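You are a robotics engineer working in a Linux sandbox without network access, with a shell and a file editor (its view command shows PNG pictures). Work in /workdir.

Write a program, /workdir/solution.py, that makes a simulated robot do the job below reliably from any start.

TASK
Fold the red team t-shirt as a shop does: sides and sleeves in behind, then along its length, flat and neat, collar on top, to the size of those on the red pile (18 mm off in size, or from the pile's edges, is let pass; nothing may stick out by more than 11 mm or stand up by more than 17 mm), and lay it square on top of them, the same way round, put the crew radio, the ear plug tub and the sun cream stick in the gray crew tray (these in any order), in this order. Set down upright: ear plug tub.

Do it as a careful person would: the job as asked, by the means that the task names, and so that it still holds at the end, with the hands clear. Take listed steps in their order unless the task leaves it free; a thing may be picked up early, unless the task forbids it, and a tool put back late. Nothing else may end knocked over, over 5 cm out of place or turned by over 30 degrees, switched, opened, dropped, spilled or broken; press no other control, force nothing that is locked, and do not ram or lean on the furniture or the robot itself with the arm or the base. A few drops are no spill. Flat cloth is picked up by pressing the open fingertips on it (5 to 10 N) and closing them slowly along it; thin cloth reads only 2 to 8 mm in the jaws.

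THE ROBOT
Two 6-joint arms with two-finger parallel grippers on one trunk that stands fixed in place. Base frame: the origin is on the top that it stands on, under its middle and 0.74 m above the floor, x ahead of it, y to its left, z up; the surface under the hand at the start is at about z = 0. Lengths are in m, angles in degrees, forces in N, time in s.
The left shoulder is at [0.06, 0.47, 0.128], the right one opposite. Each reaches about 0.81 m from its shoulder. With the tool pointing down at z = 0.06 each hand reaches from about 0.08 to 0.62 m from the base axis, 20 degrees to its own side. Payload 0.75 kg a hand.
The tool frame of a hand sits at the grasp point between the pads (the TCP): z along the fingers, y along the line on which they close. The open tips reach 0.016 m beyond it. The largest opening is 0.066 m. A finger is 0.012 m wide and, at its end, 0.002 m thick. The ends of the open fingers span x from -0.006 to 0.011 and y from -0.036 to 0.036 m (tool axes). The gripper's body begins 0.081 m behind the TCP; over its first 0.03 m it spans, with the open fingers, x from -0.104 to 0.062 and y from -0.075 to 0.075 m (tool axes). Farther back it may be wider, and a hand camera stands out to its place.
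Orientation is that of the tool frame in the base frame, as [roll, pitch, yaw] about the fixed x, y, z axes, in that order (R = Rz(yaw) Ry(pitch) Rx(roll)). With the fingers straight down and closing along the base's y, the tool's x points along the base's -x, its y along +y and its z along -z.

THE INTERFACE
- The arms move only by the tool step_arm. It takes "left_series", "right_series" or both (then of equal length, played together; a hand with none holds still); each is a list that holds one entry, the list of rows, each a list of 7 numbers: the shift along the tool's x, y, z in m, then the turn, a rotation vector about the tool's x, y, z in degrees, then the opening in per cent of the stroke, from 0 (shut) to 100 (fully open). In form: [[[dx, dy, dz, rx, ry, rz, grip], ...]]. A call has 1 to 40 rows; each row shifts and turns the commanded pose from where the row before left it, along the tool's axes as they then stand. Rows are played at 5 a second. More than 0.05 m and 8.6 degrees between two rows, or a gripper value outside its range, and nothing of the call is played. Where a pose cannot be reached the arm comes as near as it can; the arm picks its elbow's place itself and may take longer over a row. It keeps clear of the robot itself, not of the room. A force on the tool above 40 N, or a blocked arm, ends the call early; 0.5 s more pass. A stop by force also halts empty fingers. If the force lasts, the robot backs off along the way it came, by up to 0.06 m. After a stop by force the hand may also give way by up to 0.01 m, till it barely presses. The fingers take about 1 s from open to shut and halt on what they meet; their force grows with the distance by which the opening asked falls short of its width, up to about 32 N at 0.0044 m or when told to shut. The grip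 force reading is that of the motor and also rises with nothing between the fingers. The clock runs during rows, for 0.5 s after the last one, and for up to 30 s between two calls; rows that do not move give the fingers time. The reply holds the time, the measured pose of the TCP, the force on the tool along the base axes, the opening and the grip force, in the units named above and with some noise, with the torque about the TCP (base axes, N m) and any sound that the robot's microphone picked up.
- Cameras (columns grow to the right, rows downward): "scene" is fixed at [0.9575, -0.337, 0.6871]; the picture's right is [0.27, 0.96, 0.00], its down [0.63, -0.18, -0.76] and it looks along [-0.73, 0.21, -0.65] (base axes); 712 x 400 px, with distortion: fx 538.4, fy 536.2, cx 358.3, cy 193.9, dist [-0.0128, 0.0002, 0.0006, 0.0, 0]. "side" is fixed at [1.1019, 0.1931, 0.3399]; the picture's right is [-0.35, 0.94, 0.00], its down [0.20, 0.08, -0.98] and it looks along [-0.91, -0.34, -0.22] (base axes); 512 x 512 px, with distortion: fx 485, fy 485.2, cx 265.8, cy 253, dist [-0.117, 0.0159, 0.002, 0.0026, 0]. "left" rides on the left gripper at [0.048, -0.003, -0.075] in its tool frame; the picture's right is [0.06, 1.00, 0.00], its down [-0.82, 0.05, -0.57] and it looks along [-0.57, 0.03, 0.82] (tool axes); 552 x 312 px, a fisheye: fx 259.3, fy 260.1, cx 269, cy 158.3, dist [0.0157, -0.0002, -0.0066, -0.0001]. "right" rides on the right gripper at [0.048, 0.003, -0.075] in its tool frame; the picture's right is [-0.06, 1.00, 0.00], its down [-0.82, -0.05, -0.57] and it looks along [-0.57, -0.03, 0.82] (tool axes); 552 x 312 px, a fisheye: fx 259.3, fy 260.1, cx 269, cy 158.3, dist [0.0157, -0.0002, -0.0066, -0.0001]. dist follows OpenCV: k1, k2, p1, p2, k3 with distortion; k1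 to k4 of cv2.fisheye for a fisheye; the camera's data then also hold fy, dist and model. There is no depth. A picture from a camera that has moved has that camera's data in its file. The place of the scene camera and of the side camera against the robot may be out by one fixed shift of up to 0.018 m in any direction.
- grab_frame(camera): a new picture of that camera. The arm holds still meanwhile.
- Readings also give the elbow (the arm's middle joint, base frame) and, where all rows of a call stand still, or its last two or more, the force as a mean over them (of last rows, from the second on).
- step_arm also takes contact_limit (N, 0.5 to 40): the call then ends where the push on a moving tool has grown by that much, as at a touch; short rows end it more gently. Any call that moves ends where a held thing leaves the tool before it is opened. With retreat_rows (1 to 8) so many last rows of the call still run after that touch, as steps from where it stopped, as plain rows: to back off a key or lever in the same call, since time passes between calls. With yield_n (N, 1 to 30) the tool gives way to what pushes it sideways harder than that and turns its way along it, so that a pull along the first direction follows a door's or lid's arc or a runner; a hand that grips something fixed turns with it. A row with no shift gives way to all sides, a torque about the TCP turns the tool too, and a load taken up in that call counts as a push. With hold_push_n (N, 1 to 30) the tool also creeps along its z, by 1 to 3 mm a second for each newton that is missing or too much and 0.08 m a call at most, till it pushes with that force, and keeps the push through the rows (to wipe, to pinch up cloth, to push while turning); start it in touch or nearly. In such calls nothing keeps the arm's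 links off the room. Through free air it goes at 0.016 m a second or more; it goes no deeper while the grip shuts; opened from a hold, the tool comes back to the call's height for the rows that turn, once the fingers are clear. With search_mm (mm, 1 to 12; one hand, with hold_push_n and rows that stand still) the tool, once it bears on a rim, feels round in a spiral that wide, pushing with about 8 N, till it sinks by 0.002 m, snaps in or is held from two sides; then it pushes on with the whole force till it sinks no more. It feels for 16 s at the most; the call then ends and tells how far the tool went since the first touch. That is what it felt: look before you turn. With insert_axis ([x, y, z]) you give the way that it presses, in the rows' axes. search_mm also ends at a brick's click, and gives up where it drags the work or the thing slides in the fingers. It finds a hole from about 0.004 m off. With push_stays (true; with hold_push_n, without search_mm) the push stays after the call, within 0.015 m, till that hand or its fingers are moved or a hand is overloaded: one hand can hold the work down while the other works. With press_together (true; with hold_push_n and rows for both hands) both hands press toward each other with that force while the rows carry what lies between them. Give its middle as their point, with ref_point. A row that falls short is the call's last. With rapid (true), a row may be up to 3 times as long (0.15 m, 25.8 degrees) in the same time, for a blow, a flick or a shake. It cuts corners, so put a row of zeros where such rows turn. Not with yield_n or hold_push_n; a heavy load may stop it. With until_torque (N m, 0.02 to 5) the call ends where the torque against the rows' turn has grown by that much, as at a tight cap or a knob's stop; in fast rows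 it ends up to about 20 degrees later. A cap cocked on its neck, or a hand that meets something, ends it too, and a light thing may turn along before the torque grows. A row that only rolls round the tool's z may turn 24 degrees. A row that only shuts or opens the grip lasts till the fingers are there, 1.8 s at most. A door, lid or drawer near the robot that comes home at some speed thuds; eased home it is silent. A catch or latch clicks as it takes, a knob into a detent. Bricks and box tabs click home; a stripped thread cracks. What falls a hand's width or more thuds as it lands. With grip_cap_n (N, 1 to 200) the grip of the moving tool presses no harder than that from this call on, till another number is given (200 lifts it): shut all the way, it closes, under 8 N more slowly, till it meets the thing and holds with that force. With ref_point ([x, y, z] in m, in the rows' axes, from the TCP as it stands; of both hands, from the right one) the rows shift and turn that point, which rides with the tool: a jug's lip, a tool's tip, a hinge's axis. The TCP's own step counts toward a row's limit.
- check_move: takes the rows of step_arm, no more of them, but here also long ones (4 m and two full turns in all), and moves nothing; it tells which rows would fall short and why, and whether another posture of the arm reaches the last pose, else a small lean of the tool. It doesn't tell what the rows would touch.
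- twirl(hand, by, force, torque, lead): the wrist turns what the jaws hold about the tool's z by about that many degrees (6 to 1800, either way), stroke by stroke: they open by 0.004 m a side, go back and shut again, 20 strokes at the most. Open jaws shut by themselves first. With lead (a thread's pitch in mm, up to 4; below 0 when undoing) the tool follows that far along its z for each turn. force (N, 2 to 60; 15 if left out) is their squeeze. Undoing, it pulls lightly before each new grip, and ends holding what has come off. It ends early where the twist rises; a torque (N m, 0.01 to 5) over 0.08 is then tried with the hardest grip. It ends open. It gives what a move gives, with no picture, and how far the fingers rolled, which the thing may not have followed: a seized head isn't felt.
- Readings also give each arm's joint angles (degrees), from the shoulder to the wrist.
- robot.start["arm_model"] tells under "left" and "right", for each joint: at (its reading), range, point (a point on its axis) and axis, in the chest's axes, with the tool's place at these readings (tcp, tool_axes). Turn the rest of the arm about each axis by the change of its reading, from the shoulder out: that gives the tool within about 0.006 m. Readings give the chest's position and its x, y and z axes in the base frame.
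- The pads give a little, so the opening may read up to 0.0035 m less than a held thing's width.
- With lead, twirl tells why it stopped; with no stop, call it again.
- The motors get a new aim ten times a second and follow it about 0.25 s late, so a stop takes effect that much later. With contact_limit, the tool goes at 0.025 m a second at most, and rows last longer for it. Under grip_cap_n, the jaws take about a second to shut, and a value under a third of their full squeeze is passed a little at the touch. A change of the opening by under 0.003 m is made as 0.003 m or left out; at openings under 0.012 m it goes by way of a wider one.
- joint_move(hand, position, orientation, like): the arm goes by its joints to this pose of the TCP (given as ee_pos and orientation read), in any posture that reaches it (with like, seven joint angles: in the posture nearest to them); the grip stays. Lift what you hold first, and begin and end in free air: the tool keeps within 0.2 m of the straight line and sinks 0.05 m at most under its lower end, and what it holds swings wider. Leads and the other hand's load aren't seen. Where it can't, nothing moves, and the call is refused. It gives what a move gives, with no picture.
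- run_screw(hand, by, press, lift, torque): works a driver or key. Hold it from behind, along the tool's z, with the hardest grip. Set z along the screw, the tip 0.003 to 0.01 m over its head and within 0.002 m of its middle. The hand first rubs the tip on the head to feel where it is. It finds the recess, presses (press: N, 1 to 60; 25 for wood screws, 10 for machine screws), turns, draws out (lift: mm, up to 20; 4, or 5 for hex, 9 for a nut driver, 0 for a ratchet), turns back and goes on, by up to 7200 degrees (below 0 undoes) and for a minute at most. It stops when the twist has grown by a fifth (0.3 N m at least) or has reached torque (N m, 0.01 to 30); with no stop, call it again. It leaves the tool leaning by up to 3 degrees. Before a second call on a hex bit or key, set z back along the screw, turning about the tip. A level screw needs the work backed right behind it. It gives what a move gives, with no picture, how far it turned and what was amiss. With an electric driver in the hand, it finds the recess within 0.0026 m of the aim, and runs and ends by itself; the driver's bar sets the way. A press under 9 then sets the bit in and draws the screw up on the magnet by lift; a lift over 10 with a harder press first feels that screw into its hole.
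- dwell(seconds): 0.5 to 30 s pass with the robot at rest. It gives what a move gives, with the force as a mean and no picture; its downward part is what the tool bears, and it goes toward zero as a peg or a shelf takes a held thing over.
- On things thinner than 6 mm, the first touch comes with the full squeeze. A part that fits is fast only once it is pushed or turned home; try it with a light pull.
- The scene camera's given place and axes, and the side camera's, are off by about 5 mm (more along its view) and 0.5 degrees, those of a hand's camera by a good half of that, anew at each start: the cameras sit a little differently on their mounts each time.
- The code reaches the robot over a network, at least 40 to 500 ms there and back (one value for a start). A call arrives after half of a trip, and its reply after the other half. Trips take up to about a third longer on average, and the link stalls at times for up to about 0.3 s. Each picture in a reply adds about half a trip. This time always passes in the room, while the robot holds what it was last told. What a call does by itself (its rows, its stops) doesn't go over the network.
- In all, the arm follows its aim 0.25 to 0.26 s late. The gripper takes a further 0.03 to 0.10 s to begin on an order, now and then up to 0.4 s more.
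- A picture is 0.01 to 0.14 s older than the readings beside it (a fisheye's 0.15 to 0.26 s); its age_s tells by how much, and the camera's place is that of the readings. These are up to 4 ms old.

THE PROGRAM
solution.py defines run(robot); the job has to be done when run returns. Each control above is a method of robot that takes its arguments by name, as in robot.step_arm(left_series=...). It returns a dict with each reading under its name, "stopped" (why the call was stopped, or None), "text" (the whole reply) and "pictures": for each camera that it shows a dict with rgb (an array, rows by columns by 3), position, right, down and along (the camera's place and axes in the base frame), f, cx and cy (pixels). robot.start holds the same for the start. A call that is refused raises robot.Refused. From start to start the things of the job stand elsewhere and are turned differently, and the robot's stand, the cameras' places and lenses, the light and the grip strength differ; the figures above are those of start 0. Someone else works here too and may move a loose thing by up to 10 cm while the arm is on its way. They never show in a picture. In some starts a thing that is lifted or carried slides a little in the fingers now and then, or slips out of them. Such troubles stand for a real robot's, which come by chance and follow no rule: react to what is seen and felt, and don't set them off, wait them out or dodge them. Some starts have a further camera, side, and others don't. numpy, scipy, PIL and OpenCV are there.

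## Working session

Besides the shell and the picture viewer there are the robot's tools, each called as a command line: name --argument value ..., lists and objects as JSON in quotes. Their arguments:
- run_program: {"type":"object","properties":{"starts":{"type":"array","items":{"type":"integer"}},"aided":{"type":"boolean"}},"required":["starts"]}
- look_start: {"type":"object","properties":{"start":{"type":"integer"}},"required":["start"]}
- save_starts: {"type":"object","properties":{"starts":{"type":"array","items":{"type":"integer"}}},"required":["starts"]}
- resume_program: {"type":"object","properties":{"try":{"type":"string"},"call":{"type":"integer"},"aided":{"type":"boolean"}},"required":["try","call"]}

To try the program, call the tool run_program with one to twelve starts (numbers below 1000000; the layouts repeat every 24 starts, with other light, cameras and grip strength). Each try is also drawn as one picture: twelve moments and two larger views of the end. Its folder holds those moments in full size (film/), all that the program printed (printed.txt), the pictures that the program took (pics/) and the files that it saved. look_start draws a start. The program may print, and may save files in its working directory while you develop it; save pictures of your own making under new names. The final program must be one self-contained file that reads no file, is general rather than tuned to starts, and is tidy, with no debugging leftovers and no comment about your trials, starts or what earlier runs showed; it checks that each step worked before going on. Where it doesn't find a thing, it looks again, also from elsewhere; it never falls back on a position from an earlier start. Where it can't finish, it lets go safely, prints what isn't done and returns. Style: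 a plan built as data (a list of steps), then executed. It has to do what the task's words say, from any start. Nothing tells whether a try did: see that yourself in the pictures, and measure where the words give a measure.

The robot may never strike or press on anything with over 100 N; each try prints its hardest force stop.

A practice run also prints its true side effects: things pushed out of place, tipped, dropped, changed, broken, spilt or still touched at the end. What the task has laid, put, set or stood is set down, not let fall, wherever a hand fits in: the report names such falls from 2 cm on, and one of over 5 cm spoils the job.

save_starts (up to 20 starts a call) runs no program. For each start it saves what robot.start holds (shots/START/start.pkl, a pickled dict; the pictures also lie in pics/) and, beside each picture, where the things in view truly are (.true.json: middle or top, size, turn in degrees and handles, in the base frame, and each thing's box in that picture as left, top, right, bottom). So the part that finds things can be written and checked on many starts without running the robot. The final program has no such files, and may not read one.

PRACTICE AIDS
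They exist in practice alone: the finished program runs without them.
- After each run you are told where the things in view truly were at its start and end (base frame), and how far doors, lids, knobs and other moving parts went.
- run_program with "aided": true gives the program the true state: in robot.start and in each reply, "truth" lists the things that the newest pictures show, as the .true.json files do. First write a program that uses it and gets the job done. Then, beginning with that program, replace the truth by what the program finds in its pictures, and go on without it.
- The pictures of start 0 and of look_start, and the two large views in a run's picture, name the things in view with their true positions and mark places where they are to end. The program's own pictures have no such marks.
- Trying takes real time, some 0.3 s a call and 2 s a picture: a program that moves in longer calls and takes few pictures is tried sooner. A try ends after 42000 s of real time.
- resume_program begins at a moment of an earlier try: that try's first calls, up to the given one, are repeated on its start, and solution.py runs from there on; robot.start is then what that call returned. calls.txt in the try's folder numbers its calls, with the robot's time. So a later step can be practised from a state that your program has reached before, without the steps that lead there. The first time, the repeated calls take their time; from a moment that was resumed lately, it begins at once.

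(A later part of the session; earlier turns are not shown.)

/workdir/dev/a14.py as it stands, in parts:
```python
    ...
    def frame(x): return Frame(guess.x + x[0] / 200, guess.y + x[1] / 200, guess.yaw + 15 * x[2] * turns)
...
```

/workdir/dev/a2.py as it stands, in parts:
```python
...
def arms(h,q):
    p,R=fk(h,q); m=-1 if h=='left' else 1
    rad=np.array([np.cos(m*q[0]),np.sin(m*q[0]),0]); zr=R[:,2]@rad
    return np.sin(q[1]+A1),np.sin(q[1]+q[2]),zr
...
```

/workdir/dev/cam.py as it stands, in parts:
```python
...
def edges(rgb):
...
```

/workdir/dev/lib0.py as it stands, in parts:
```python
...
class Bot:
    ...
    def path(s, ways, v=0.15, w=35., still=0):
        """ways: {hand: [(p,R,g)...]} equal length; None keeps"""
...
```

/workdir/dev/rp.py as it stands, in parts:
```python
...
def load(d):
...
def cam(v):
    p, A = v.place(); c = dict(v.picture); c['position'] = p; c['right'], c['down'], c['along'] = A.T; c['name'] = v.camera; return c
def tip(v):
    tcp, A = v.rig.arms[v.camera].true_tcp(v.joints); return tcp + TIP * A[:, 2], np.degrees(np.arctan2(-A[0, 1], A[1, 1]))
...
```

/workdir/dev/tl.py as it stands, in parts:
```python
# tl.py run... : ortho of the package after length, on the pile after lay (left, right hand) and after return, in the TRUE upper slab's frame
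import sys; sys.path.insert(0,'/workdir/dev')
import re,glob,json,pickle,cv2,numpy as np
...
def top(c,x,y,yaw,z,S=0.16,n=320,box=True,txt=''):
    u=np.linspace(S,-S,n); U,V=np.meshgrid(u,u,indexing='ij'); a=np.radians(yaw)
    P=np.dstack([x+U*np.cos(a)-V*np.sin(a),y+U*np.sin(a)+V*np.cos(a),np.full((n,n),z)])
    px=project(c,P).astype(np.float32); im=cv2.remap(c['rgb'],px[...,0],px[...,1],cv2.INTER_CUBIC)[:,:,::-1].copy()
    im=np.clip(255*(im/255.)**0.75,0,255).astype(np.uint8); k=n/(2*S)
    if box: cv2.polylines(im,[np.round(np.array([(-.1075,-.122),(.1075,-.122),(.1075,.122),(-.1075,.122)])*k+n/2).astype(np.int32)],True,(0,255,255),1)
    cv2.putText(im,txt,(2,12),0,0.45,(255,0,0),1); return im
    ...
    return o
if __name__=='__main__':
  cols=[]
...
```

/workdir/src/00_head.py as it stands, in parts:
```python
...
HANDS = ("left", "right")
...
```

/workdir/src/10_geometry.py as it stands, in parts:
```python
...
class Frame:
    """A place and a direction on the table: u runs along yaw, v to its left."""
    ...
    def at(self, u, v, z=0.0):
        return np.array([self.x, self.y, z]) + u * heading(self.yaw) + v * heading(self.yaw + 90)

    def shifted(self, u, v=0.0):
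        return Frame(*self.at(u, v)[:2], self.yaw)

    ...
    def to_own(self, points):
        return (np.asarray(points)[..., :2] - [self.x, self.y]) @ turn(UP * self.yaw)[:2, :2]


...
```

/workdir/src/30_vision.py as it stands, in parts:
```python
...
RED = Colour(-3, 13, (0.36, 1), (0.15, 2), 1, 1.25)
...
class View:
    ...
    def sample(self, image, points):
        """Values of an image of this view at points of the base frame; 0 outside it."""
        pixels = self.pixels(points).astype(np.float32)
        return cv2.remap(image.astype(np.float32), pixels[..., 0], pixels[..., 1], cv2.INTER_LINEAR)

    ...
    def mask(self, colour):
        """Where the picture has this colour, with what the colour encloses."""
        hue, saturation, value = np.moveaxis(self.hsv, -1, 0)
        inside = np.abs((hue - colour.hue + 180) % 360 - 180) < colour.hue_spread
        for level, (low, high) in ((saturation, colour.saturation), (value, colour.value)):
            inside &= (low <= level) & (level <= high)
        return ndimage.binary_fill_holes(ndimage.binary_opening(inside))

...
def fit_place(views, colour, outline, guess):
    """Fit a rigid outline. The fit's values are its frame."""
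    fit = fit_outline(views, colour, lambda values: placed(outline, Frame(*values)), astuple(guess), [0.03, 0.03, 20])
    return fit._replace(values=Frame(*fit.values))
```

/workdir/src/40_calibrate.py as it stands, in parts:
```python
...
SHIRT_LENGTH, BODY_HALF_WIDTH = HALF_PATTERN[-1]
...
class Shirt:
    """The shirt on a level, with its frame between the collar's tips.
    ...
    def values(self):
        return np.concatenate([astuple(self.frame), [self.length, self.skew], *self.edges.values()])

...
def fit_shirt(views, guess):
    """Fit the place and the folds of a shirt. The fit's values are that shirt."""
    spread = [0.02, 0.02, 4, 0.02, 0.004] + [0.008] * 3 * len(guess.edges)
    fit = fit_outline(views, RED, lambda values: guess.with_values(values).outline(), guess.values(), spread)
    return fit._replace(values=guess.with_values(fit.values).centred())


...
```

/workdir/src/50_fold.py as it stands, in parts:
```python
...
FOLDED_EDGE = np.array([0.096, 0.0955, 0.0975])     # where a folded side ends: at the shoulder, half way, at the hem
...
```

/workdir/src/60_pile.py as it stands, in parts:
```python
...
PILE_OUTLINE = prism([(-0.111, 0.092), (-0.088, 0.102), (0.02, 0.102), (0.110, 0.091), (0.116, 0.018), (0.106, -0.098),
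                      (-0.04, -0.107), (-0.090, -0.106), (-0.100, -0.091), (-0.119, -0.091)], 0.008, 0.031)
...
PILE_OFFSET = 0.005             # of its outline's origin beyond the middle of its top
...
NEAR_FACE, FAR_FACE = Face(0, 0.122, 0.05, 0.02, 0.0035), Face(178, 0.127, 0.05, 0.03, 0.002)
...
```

```bash
cd /workdir; cat > dev/zn.py <<'E'
# zn.py run starts... : enlarged ortho of the whole stack from the two looks straight above its near corners (pile frame), 10 mm ticks
import sys; sys.path.insert(0,'/workdir/dev')
from rp import *
from tl import top
from multiprocessing import Pool
def one(d):
    rig,views=load(d)
    pairs=[(a,b) for a,b in zip(views,views[1:]) if a.camera=='left' and b.camera=='right' and b.n==a.n+1 and abs(tip(a)[1]-tip(b)[1])<8 and abs(tip(a)[0][2]-.2)<.012 and a.n>100]
    a,b=pairs[0]; yaw=(tip(a)[1]+tip(b)[1])/2; g=Frame(*((tip(a)[0]+tip(b)[0])/2)[:2],yaw).shifted(.15)
    pv=[v for v in views if v.n<a.n and v.camera=='left' and tip(v)[0][2]>.235][-1]
    p=fit_place([pv],RED,PILE_OUTLINE,g).values.shifted(-PILE_OFFSET)
    n=900; ims=[top(cam(v),p.x,p.y,p.yaw,0.06,S=.15,n=n,box=False) for v in pairs[-1]]
    im=np.hstack([ims[0][:,:n//2],ims[1][:,n//2:]])
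    lab=cv2.cvtColor(im,cv2.COLOR_BGR2LAB); lab[...,0]=cv2.createCLAHE(2.5,(6,6)).apply(lab[...,0]); im=cv2.cvtColor(lab,cv2.COLOR_LAB2BGR)
    for k in range(0,n,30):
        for j in range(0,n,30): cv2.circle(im,(k,j),1,(255,255,0),-1)
    cv2.polylines(im,[np.round(np.array([(-107.5,-122),(107.5,-122),(107.5,122),(-107.5,122)])*3+450).astype(np.int32)],True,(0,255,255),1)
    im=im[630:870].copy(); cv2.putText(im,d[-3:],(2,16),0,0.6,(255,0,0),2); return im
if __name__=='__main__':
    ds=[glob.glob(f'/workdir/runs/{sys.argv[1]}_start{s}')[0] for s in sys.argv[2:]] or sorted(glob.glob(f'/workdir/runs/{sys.argv[1]}_*'))
    ims=Pool(4).map(one,ds)
    if len(ims)%2: ims.append(np.zeros_like(ims[0]))
    cv2.imwrite('/workdir/view/zn.png',np.vstack([np.hstack(ims[i:i+2]) for i in range(0,len(ims),2)]))
E
export OMP_NUM_THREADS=1; python3 dev/zn.py 144
```

```text
(no output)
```

View /workdir/view/zn.png

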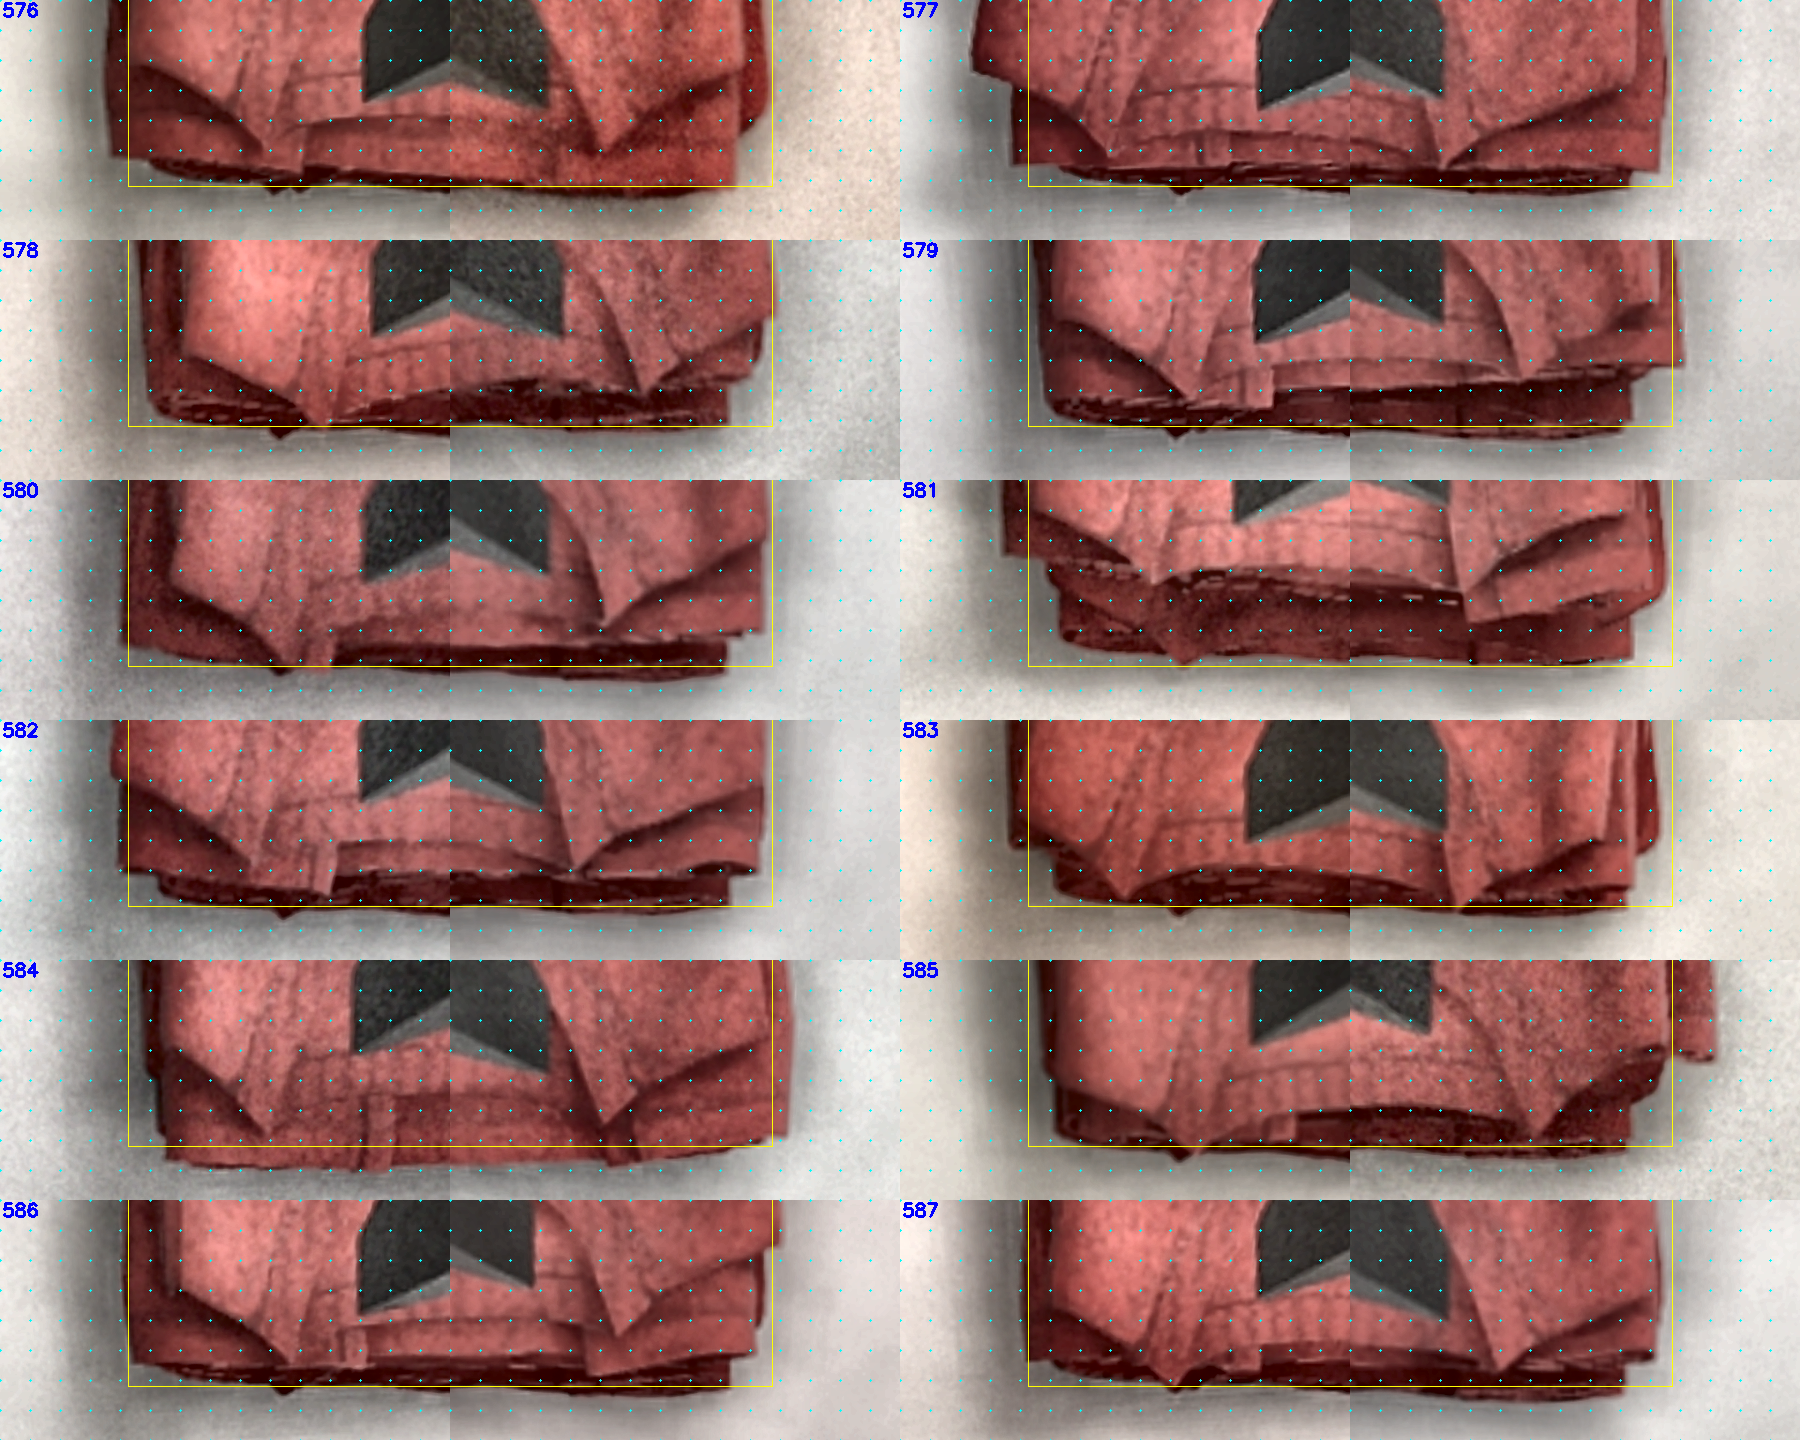

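```bash
cd /workdir; export OMP_NUM_THREADS=1; python3 dev/zn.py 143; cp view/zn.png view/zn143.png; python3 dev/zn.py 140; cp view/zn.png view/zn140.png
```

```text
(no output)
```

View /workdir/view/zn143.png

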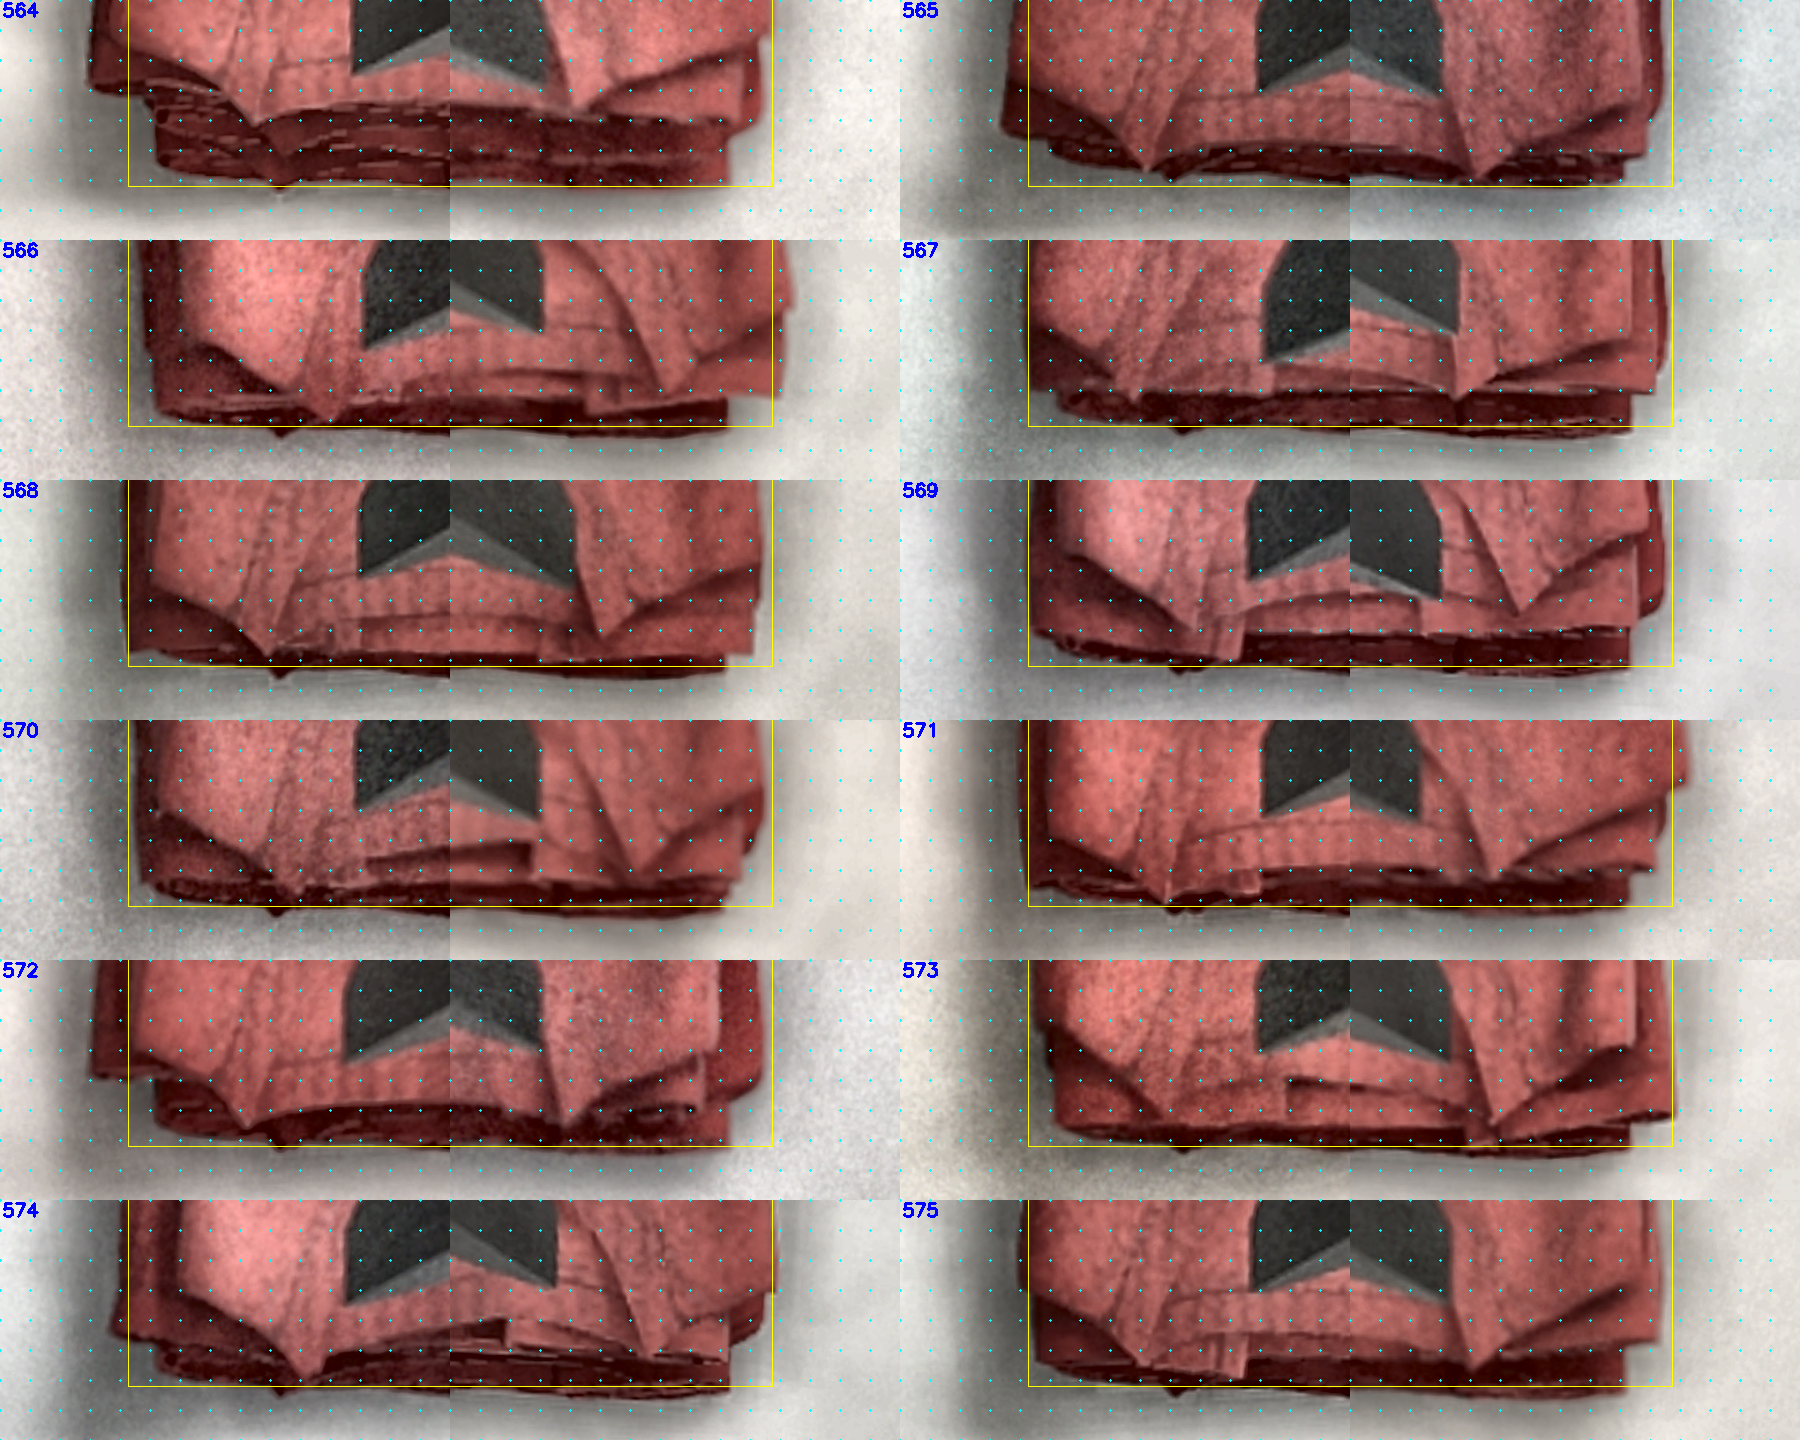

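View /workdir/view/zn140.png

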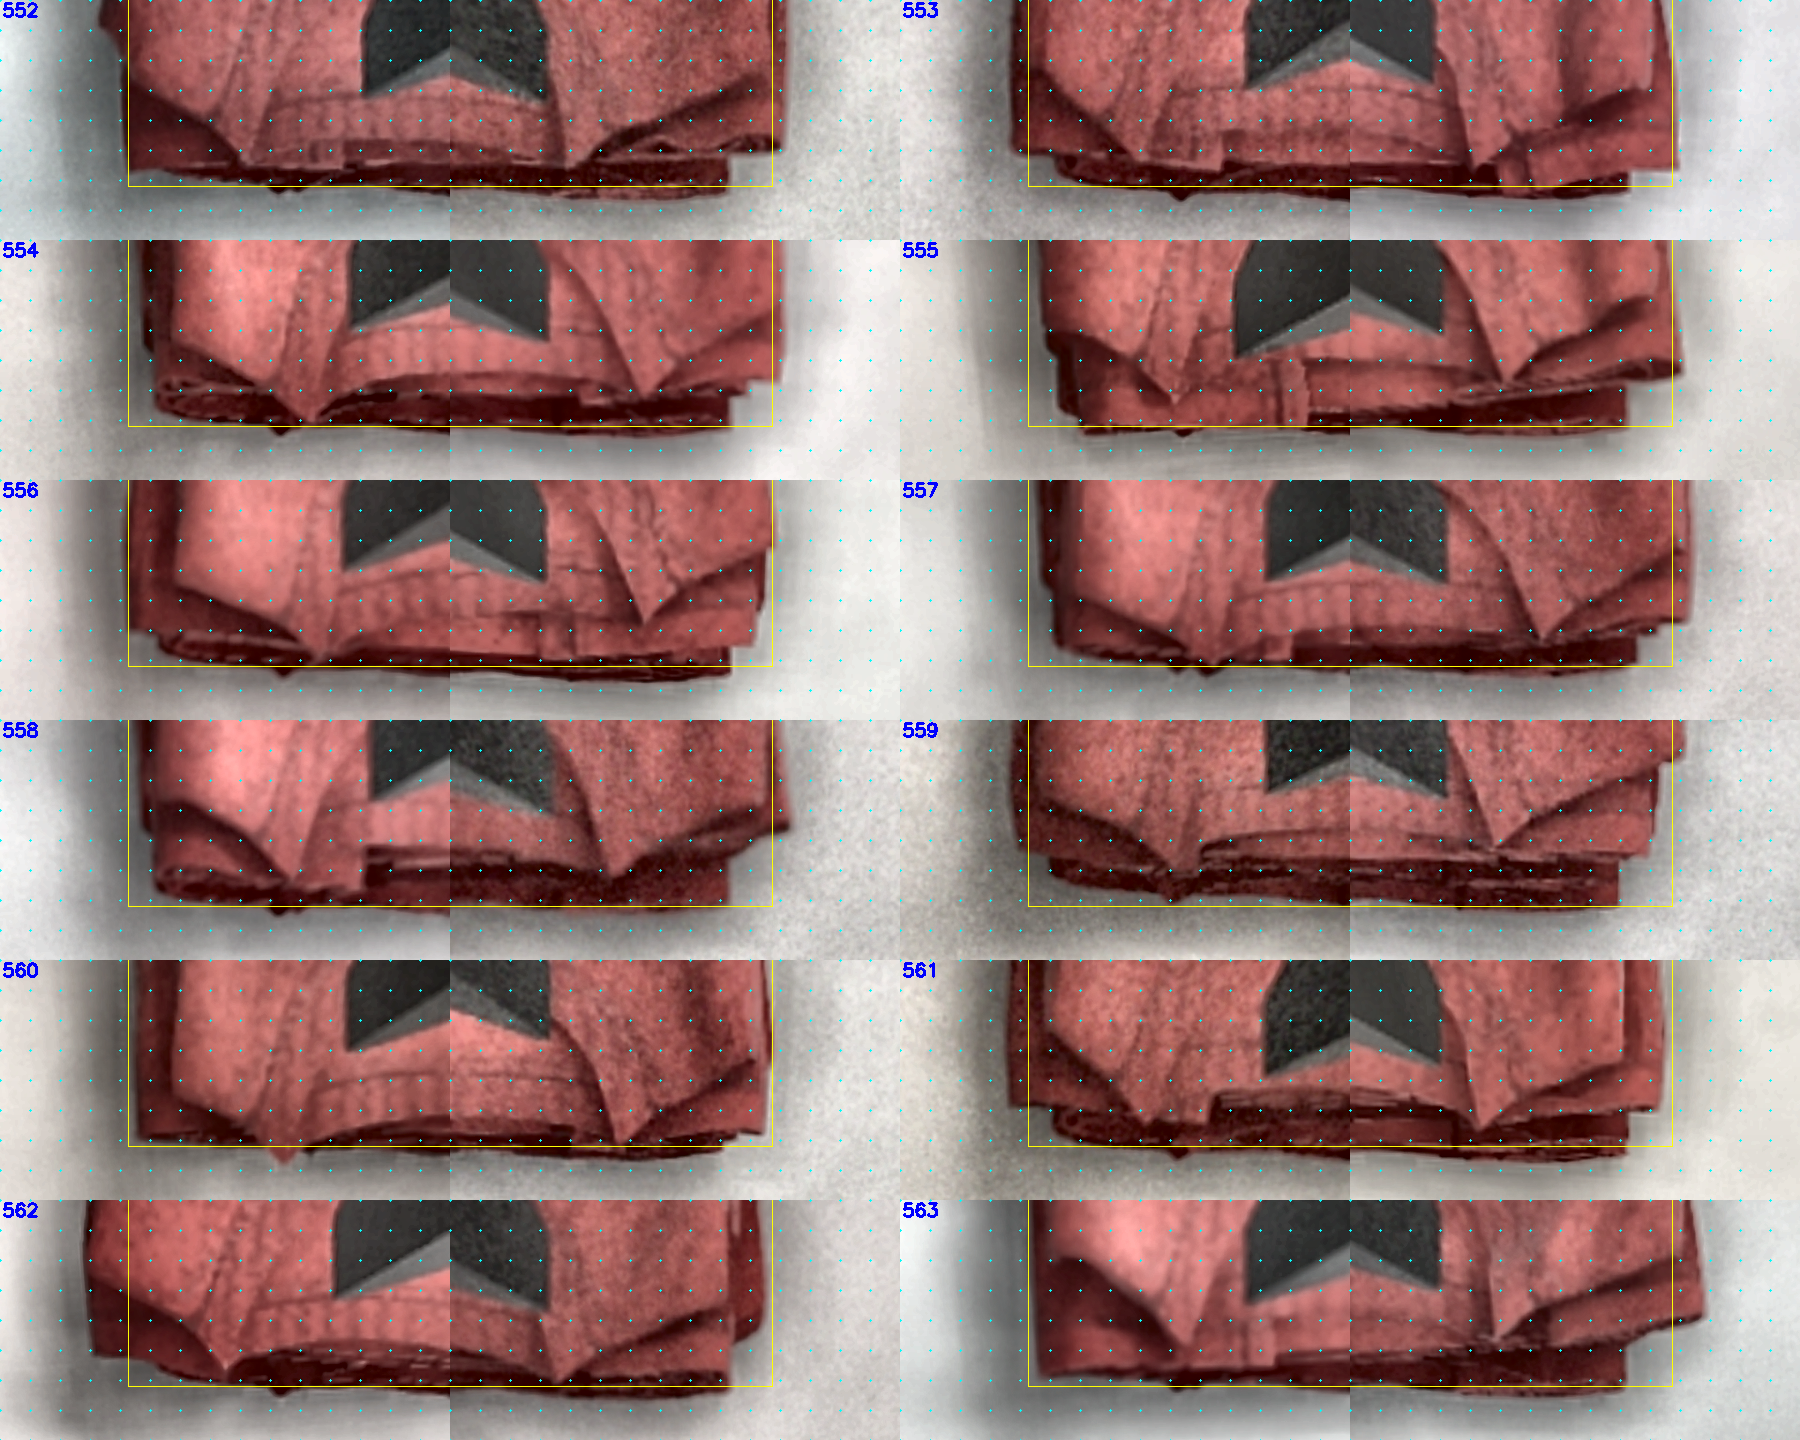

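```bash
cd /workdir
cut -c1-260 dev/pk.py; cut -c1-260 dev/pr.py
```

```text
# pk.py run: package length before the lay and room to the pile (unaided replay)
import sys; sys.path.insert(0,'/workdir/dev')
from rp import *
from tl import top
ims=[]
for d in [d for a in sys.argv[1:] for d in sorted(glob.glob(f'/workdir/runs/{a}*'))]:
    rig,views=load(d)
    P2=[(a,b) for a,b in zip(views,views[1:]) if a.camera=='left' and b.camera=='right' and b.n==a.n+1]
    lay=[p for p in P2 if abs(tip(p[0])[1]-tip(p[1])[1])<8 and abs(tip(p[0])[0][2]-.2)<.012 and p[0].n>100][0]
    a,b=[p for p in P2 if p[0].n<lay[0].n and abs(tip(p[0])[1]-tip(p[1])[1])>150 and tip(p[0])[0][2]>.21][-1]
    g=Frame(*((tip(a)[0]+tip(b)[0])/2)[:2],(tip(a)[1]+tip(b)[1])/2).shifted(-.122)
    s=fit_shirt([a,b],Shirt(g,.244,{1:FOLDED_EDGE+.004,-1:FOLDED_EDGE+.004})).values
    g=Frame(*((tip(lay[0])[0]+tip(lay[1])[0])/2)[:2],tip(lay[0])[1]).shifted(.15)
    pv=[v for v in views if v.n<lay[0].n and v.camera=='left' and tip(v)[0][2]>.235][-1]
    p=fit_place([pv],RED,PILE_OUTLINE,g).values; room=s.frame.to_own(p.at(-NEAR_FACE.depth,0))[0]
    print(d[-3:],f'len {s.length*1e3:.0f} skew {s.skew*1e3:.0f} room {room*1e3:.0f} line {min(s.length-.014,room-.026)*1e3:.0f}',end='; ')
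# print as marker
import sys; sys.path.insert(0,'/workdir/dev')
from rp import *
from multiprocessing import Pool
U,Vv=np.meshgrid(np.arange(.085,.19,.001),np.arange(-.082,.0825,.001),indexing='ij')
def white(v): return cv2.GaussianBlur(np.clip((v.rgb[...,1]/(v.rgb[...,0]+1e-3)-.45)/.4,0,1)*(v.rgb[...,1]>.3),(0,0),.6)
def grid(f,z,U=U,V=Vv): return np.dstack([f.to_table(np.dstack([U,V])),z+0*U])
def template(rig,views):
    f=Frame(*rig.open); g=grid(f,CLOTH_Z); S=[]
    for v in views[1:19]:
        ok=v.sample(v.mask(RED),g)>.5; S.append(np.where(ok,v.sample(white(v),g),np.nan))
    return np.nan_to_num(np.nanmedian(S,0)).astype(np.float32)
def locate(T,vs,f0,z,freez=False):
    W=[white(v) for v in vs]; x=np.zeros(4)
    def fr_(x): g=f0.shifted(.135+x[0]*1e-3,x[1]*1e-3); return Frame(g.x,g.y,g.yaw+x[2]).shifted(-.135)
    for sg in (8,3,1.2):
        t=cv2.GaussianBlur(T,(0,0),sg).ravel(); t=unit(t-t.mean())
        def res(x):
            g=grid(fr_(x),z+x[3]*1e-3*freez); o=[]
            for v,w in zip(vs,W):
                s=cv2.GaussianBlur(v.sample(w*v.inner,g),(0,0),sg).ravel(); o.append(unit(s-s.mean())-t)
            return np.concatenate(o)
        for it in range(8):
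            r=res(x); J=np.stack([(res(x+e)-res(x-e))/.8 for e in .4*np.eye(4)],1); x-=np.clip(np.linalg.solve(J.T@J+1e-5*np.eye(4),J.T@r),-6,6)
    return fr_(x),x,1-(r@r)/2/len(vs)
def stages(d):
    rig,views=load(d)
    for v in views: v.inner=None
    prs=[(a,b) for a,b in zip(views,views[1:]) if a.camera=='left' and b.camera=='right' and b.n==a.n+1]
    fin=[p for p in prs if abs(tip(p[0])[1]-tip(p[1])[1])<8 and abs(tip(p[0])[0][2]-.2)<.012 and p[0].n>100]
    pre=[p for p in prs if p[0].n<fin[0][0].n and abs(tip(p[0])[0][2]-.105)<.009 and abs(tip(p[0])[1]+90)<15]
    pk=[p for p in prs if pre[-2][0].n<p[0].n<pre[-1][0].n and abs(tip(p[0])[0][2]-.22)<.012][0]
    lg=[p for p in prs if p[0].n<pre[-2][0].n and abs(tip(p[0])[0][2]-.22)<.012][-1]
    for p in fin+pre+[pk,lg]:
        for v in p: v.inner=ndimage.binary_erosion(v.mask(RED),iterations=2)
    return rig,views,dict(long=lg,pre1=pre[-2],pack=pk,pre2=pre[-1],lay=fin[0],smooth=fin[-1])
def line(p):
    a,b=tip(p[0])[0],tip(p[1])[0]; return Frame(*((a+b)/2)[:2],np.degrees(np.arctan2(*(a-b)[1::-1]))-90)
def one(d):
    try:
        rig,views,S=stages(d); T=template(rig,views); o=dict(name=d[-12:].replace('_start','/'))
        l1,l2=line(S['pre1']),line(S['pre2']); pile=line(S['lay']).shifted(.15)
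        for k,f,z in (('long',l1.shifted(-.254),.012),('pre1',l1.shifted(-.254),.012),('pack',l2.shifted(-.228),.022),('pre2',l2.shifted(-.228),.022),('lay',pile.shifted(-.128),.064),('smooth',pile.shifted(-.128),.064)):
            g,x,c=locate(T,S[k],f,z,True); o[k]=np.r_[x,c]
            o[k+'_each']=np.array([locate(T,[v],g,z+x[3]*1e-3)[1][:3] for v in S[k]])
        return o
    except Exception as e: print(d,repr(e))
if __name__=='__main__':
    import warnings; warnings.simplefilter('ignore')
    R=[r for r in Pool(4).map(one,[d for a in sys.argv[1:] for d in sorted(glob.glob(f'/workdir/runs/{a}*'))]) if r]
    f='/workdir/dev/pr.pkl'; A=pickle.load(open(f,'rb')) if os.path.exists(f) else {}; A.update({r['name']:r for r in R}); pickle.dump(A,open(f,'wb'))
    for r in R[:14]: print(r['name'],*[k+str(r[k].round(1)).replace('  ',' ') for k in ('long','pack','pre2','lay')])
```

```bash
cd /workdir; cat > dev/cm.py <<'E'
import sys; sys.path.insert(0,'/workdir/dev')
from rp import *
from multiprocessing import Pool
EYE=dict(zip(range(552,588),np.array([
[117,105,93,98,92,93,96,103,92,100,120,100, 108,108,89,104,100,95,98,101,105,96,90,103, 105,126,89,98,93,107,113,107,95,98,90,100],
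[105,101,107,101,108,109,104,111,101,92,93,111, 107,97,115,94,104,99,105,113,90,95,109,98, 97,95,108,103,106,95,105,86,106,106,111,104],
[108,113,98,92,107,99,99,111,104,114,119,105, 120,116,98,107,108,105,103,109,120,98,113,105, 114,113,102,103,109,116,111,114,97,98,108,109],
[111,109,110,111,101,113,113,101,105,103,94,118, 98,99,110,102,101,96,97,102,84,108,93,104, 96,103,101,111,104,96,103,95,114,122,102,102]]).T))
def one(d):
    rig,views=load(d)
    P2=[(a,b) for a,b in zip(views,views[1:]) if a.camera=='left' and b.camera=='right' and b.n==a.n+1]
    lay=[p for p in P2 if abs(tip(p[0])[1]-tip(p[1])[1])<8 and abs(tip(p[0])[0][2]-.2)<.012 and p[0].n>100][0]
    side=[p for p in P2 if p[0].n<lay[0].n and abs(tip(p[0])[1]-tip(p[1])[1])>150 and tip(p[0])[0][2]>.21]
    mid=lambda a,b: Frame(*((tip(a)[0]+tip(b)[0])/2)[:2],(tip(a)[1]+tip(b)[1])/2)
    s=fit_shirt(list(side[-1]),Shirt(mid(*side[-1]).shifted(-.122),.244,{1:FOLDED_EDGE+.004,-1:FOLDED_EDGE+.004})).values
    l=fit_shirt(list(side[-2]),Shirt(mid(*side[-2]).shifted(-.252),SHIRT_LENGTH,{1:FOLDED_EDGE,-1:FOLDED_EDGE})).values
    g=mid(*lay).shifted(.15)
    pv=[v for v in views if v.n<lay[0].n and v.camera=='left' and tip(v)[0][2]>.235][-1]
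    p=fit_place([pv],RED,PILE_OUTLINE,g).values; room=s.frame.to_own(p.at(-NEAR_FACE.depth,0))
    o=dict(n=int(d[-3:]),len=s.length*1e3,skew=s.skew*1e3,room=room[0]*1e3,pile_v=room[1]*1e3,dyaw=p.yaw-s.frame.yaw,tail_v=p.to_own(s.frame.at(.12,0))[1]*1e3,syaw=s.frame.yaw,turned=s.frame.yaw-l.frame.yaw,lyaw=l.frame.yaw,lskew=l.skew*1e3,
        sy=s.frame.y*1e3,sx=s.frame.x*1e3,y0=rig.open[1]*1e3,w0=2e3*s.edges[1][0],w2=2e3*s.edges[1][2],l0=2e3*l.edges[1][0],l1=2e3*l.edges[1][1],l2=2e3*l.edges[1][2],llen=l.length*1e3)
    return o
if __name__=='__main__':
    R=Pool(4).map(one,[d for a in sys.argv[1:] for d in sorted(glob.glob(f'/workdir/runs/{a}*'))]); pickle.dump(R,open('dev/cm.pkl','wb'))
    E=np.array([EYE[r['n']] for r in R]); Y=dict(common=E@[1,-1,1,-1]/4,shear=E@[1,-1,-1,1]/2,up=E@[1,-1,0,0]/2,lo=E@[0,0,1,-1]/2,upW=E@[1,1,0,0],loW=E@[0,0,1,1])
    print(' '*22,*[f'{k:>7}' for k in Y]); print(' '*22,*[f'{y.mean():7.1f}' for y in Y.values()]); print(' '*22,*[f'{y.std():7.1f}' for y in Y.values()])
    for k in R[0]:
        x=np.array([r[k] for r in R]); print(f'{k:8}{x.mean():7.1f}{x.std():7.1f}',*[f'{np.corrcoef(x,y)[0,1]:7.2f}' for y in Y.values()])
E
export OMP_NUM_THREADS=1; python3 dev/cm.py 140 143 144
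```

```text
                        common   shear      up      lo     upW     loW
                           0.5    -2.7    -0.9     1.8   203.3   211.0
                           5.9     6.7     6.7     6.8     7.9     5.4
n         569.5   10.4    0.11   -0.11    0.04    0.15   -0.12   -0.11
len       240.5    2.6    0.13    0.05    0.14    0.09    0.05   -0.05
skew       -1.7    3.0    0.34   -0.24    0.18    0.41    0.17    0.12
room      275.1   11.5    0.01    0.02    0.02    0.00   -0.05   -0.08
pile_v      1.2    4.0    0.07    0.18    0.15   -0.03    0.13    0.23
dyaw       -0.4    1.7    0.07   -0.18   -0.03    0.14   -0.01   -0.17
tail_v     -1.9    8.0    0.01   -0.19   -0.09    0.10   -0.06   -0.20
syaw        0.1    1.8    0.12   -0.30   -0.05    0.25    0.22    0.15
turned     -1.0    1.8    0.15   -0.17    0.05    0.21    0.14    0.14
lyaw        1.1    0.6   -0.13   -0.37   -0.30    0.07    0.23    0.00
lskew      -1.1    2.1   -0.19    0.13   -0.10   -0.22    0.37    0.14
sy         31.3   15.7    0.28    0.23    0.36    0.13   -0.05    0.28
sx         92.9    5.0   -0.08    0.14   -0.00   -0.14   -0.04   -0.08
y0         58.4   29.9    0.19    0.31    0.32    0.01    0.04    0.38
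w0        180.1   10.4   -0.21    0.05   -0.16   -0.20    0.34    0.21
w2        185.6    5.6   -0.04    0.42    0.17   -0.24    0.38    0.40
l0        189.8    6.3    0.06    0.12    0.11   -0.01    0.38    0.33
l1        186.4    5.4    0.20    0.07    0.21    0.14    0.76    0.51
l2        205.2    5.7    0.04    0.11    0.09   -0.02    0.26    0.44
llen      492.5    1.5    0.50   -0.44    0.22    0.65    0.08   -0.23
```

```bash
cd /workdir; cat > dev/cm2.py <<'E'
import sys; sys.path.insert(0,'/workdir/dev')
from rp import *
from cm import one as one0, EYE
from fu import edges
from multiprocessing import Pool
def one(d):
  try:
    o=one0(d); rig,views=load(d)
    P2=[(a,b) for a,b in zip(views,views[1:]) if a.camera=='left' and b.camera=='right' and b.n==a.n+1]
    lays=[p for p in P2 if abs(tip(p[0])[1]-tip(p[1])[1])<8 and abs(tip(p[0])[0][2]-.2)<.012 and p[0].n>100]; lay=lays[0]
    side=[p for p in P2 if p[0].n<lay[0].n and abs(tip(p[0])[1]-tip(p[1])[1])>150 and tip(p[0])[0][2]>.21]
    mid=lambda a,b: Frame(*((tip(a)[0]+tip(b)[0])/2)[:2],(tip(a)[1]+tip(b)[1])/2)
    pv=[v for v in views if v.n<lay[0].n and v.camera=='left' and tip(v)[0][2]>.235][-1]
    p=fit_place([pv],RED,PILE_OUTLINE,mid(*lay).shifted(.15)).values.shifted(-PILE_OFFSET)
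    E,_=edges(lays[-1],p); o['E']=np.array(E)
    l=fit_shirt(list(side[-2]),Shirt(mid(*side[-2]).shifted(-.252),SHIRT_LENGTH,{1:FOLDED_EDGE,-1:FOLDED_EDGE})).values
    def end(v,u0,sgn,vv,z):
        us=np.arange(-.03,.03,.0005); L=[[l.frame.at(u0+sgn*u,w,z) for u in us] for w in vv]
        return 1e3*np.median(u0+sgn*(us[0]+.0005*v.sample(v.mask(RED),L).sum(1)))
    for k,v in zip('LR',side[-2]):
        o['hem'+k]=end(v,l.length,1,np.arange(-.02,.021,.005),.004); o['neck'+k]=end(v,.0175,-1,np.arange(-.015,.016,.005),.004)
    o['hemleft']=end(side[-2][0],l.length,1,np.arange(.05,.09,.005),.008)-o['hemL']; o['hemright']=end(side[-2][1],l.length,1,-np.arange(.05,.09,.005),.008)-o['hemR']
    o['dx']=(o['hemL']-o['hemR']+o['neckL']-o['neckR'])/2; o['lenL']=o['hemL']-o['neckL']; o['lenR']=o['hemR']-o['neckR']
    for k in ('hemL','hemR','neckL','neckR'): del o[k]
    f=fit_shirt(list(side[-3]),Shirt(mid(*side[-3]).shifted(-.252,-.043),SHIRT_LENGTH,{-1:FOLDED_EDGE})).values
    for i in range(3): o[f'f{i}']=f.edges[-1][i]*1e3
    o['fyaw']=f.frame.yaw; o['flen']=f.length*1e3; o['fy']=f.frame.y*1e3; o['x0']=rig.open[0]*1e3
    for h in HANDS:
        for i in (3,4,5): o[f'e{h[0]}{i}']=rig.arms[h].errors[i]
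    return o
  except Exception as e: print(d,repr(e))
if __name__=='__main__':
    R=[r for r in Pool(4).map(one,[d for a in sys.argv[1:] for d in sorted(glob.glob(f'/workdir/runs/{a}*'))]) if r]; pickle.dump(R,open('dev/cm2.pkl','wb'))
    A=[r for r in R if r['n'] in EYE]; B=[r for r in R if r['n'] not in EYE]; print(len(A),len(B))
    Y=lambda S: [np.array([r['E'][0,0]-r['E'][1,0] for r in S])/2,np.array([r['E'][0,0]+r['E'][1,0] for r in S])]
    print([(y.mean().round(1),y.std().round(1)) for S in (A,B) for y in Y(S)])
    for k in R[0]:
        if k=='E': continue
        x=np.array([r[k] for r in R]); print(f'{k:8}{x.mean():7.1f}{x.std():6.1f}',*[f"{np.corrcoef([r[k] for r in S],Y(S)[j])[0,1]:6.2f}" for j in (0,1) for S in (A,B)])
E
export OMP_NUM_THREADS=1; time python3 dev/cm2.py 125 132 133 134 140 143 144
```

```text
36 48
[(np.float64(0.9), np.float64(4.2)), (np.float64(219.8), np.float64(5.3)), (np.float64(0.4), np.float64(3.8)), (np.float64(218.9), np.float64(4.3))]
n         514.6  92.3   0.09  -0.16  -0.10  -0.17
len       240.4   2.9   0.11  -0.31   0.09   0.20
skew       -1.8   2.8   0.36   0.32   0.16  -0.21
room      271.8  11.7  -0.09  -0.04   0.04  -0.05
pile_v      1.3   3.8   0.08  -0.28   0.20   0.35
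dyaw       -0.4   1.6   0.05   0.07  -0.04  -0.16
tail_v     -2.2   7.5  -0.01   0.18  -0.12  -0.25
syaw       -0.3   1.9   0.18   0.01   0.19  -0.15
turned     -1.3   1.8   0.18   0.06   0.16  -0.07
lyaw        1.0   0.7  -0.05  -0.10   0.04  -0.19
lskew      -0.9   2.0  -0.18  -0.07   0.06   0.05
sy         32.9  15.4   0.19  -0.00   0.21  -0.18
sx         93.7   4.9  -0.09   0.17  -0.10   0.00
y0         57.2  29.9   0.10   0.12   0.27  -0.32
w0        177.5  10.3  -0.14  -0.10   0.08  -0.14
w2        184.8   7.1  -0.04  -0.34   0.21   0.18
l0        188.9   6.2   0.05   0.22   0.28  -0.21
l1        185.7   5.3   0.22  -0.08   0.57   0.18
l2        204.8   5.5   0.02  -0.11   0.31   0.26
llen      492.7   1.6   0.53   0.04   0.17  -0.29
hemleft    25.8   9.2  -0.09  -0.06   0.19   0.15
hemright   10.6  10.8   0.14  -0.25   0.09  -0.12
dx          2.0   5.9   0.14  -0.18  -0.05   0.01
lenL      419.4   9.3  -0.07   0.08  -0.09  -0.09
lenR      460.9  17.0  -0.12   0.16  -0.01   0.11
f0         92.4   3.3   0.11  -0.00  -0.05  -0.00
f1         91.2   3.0   0.09   0.02   0.05  -0.10
f2         96.2   3.0  -0.13   0.17  -0.11  -0.05
fyaw        0.5   0.6  -0.10  -0.10   0.02  -0.09
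flen      503.9   1.5   0.22  -0.15   0.18  -0.06
fy        -18.8  19.2   0.31  -0.02   0.21  -0.23
x0         94.0  23.6   0.08   0.00   0.12  -0.36
el3        -0.1   1.8   0.07  -0.03   0.18  -0.25
el4        -0.4   1.3   0.10   0.00  -0.14   0.18
el5         0.1   2.2   0.12   0.00   0.14   0.15
er3        -0.1   1.7  -0.08  -0.15  -0.04   0.02
er4        -0.4   1.2  -0.13   0.12  -0.01   0.07
er5        -1.1   2.2   0.37  -0.08   0.14   0.18
real	3m1.889s
user	5m46.258s
sys	0m7.531s
```

```bash
cd /workdir; for d in runs/142_* runs/137_start51[6-9] runs/137_start52*; do grep "TRUE shirt" $d/log.txt | tail -1 | cut -c1-230; done | head -8; python3 - <<'E'
import json,glob
f=sorted(glob.glob('/workdir/shots/*/pics/*scene.true.json'))[0]
for t in json.load(open(f)) if isinstance(json.load(open(f)),list) else json.load(open(f)).get('things',[]):
    if 'shirt' in t['name'] or 'pile' in t['name']: print(t)
E
```

```text
{'name': 'red team t-shirt', 'centre': [0.321, 0.1, 0.002], 'corners': [[0.581, 0.282, 0.003], [0.194, 0.374, 0.003], [0.194, -0.174, 0.003], [0.581, -0.082, 0.002]], 'top_z': 0.007, 'own_corners': [[0.581, -0.082, 0.002], [0.581, 0.282, 0.003], [0.194, 0.374, 0.003], [0.194, -0.174, 0.003]], 'lies_open': 1.0, 'neck': [0.097, 0.1, 0.002], 'box': [330, 139, 675, 361]}
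```

```bash
cd /workdir; python3 - <<'E'
import json,glob
f=sorted(glob.glob('/workdir/shots/*/pics/*.true.json'))
seen=set()
for g in f[:12]:
    J=json.load(open(g)); J=J if isinstance(J,list) else J.get('things',[])
    for t in J:
        if ('folded' in t['name'] or 'pile' in t['name']) and t['name'] not in seen: seen.add(t['name']); print(t)
E
grep -l "TRUE shirt" runs/1[23]*/log.txt | tail -3; for f in $(grep -l "TRUE shirt" runs/124*/log.txt | tail -4); do grep "TRUE shirt" $f | tail -1 | cut -c1-260; done
```

```text
{'name': 'folded team t-shirt', 'centre': [0.359, 0.49, 0.031], 'size': [0.215, 0.244, 0.021], 'yaw': 91.0, 'tilt': 0, 'foot_top_z': [0.021, 0.041], 'box': [190, -78, 403, 105]}
runs/124_start213/log.txt
runs/124_start221/log.txt
runs/124_start278/log.txt
   TRUE shirt corners [[370, 138, 47], [360, -72, 35], [587, -77, 51], [602, 104, 52]] own [[353, -14, 50], [360, 71, 55], [449, -40, 55], [459, 86, 52]] neck [373, 37, 50] top 0.07
   TRUE shirt corners [[595, 131, 58], [365, 142, 34], [362, -73, 40], [595, -66, 54]] own [[360, -21, 52], [360, 72, 53], [461, -20, 55], [464, 79, 51]] neck [376, 50, 49] top 0.069
   TRUE shirt corners [[620, 132, 48], [394, 137, 43], [407, -90, 43], [632, -59, 53]] own [[397, -38, 52], [391, 72, 52], [466, -18, 55], [482, 84, 51]] neck [400, 45, 50] top 0.069
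   TRUE shirt corners [[367, 97, 38], [351, -114, 34], [582, -117, 53], [600, 70, 55]] own [[346, -59, 42], [357, 22, 51], [437, -74, 56], [433, 14, 49]] neck [368, -14, 48] top 0.07
```

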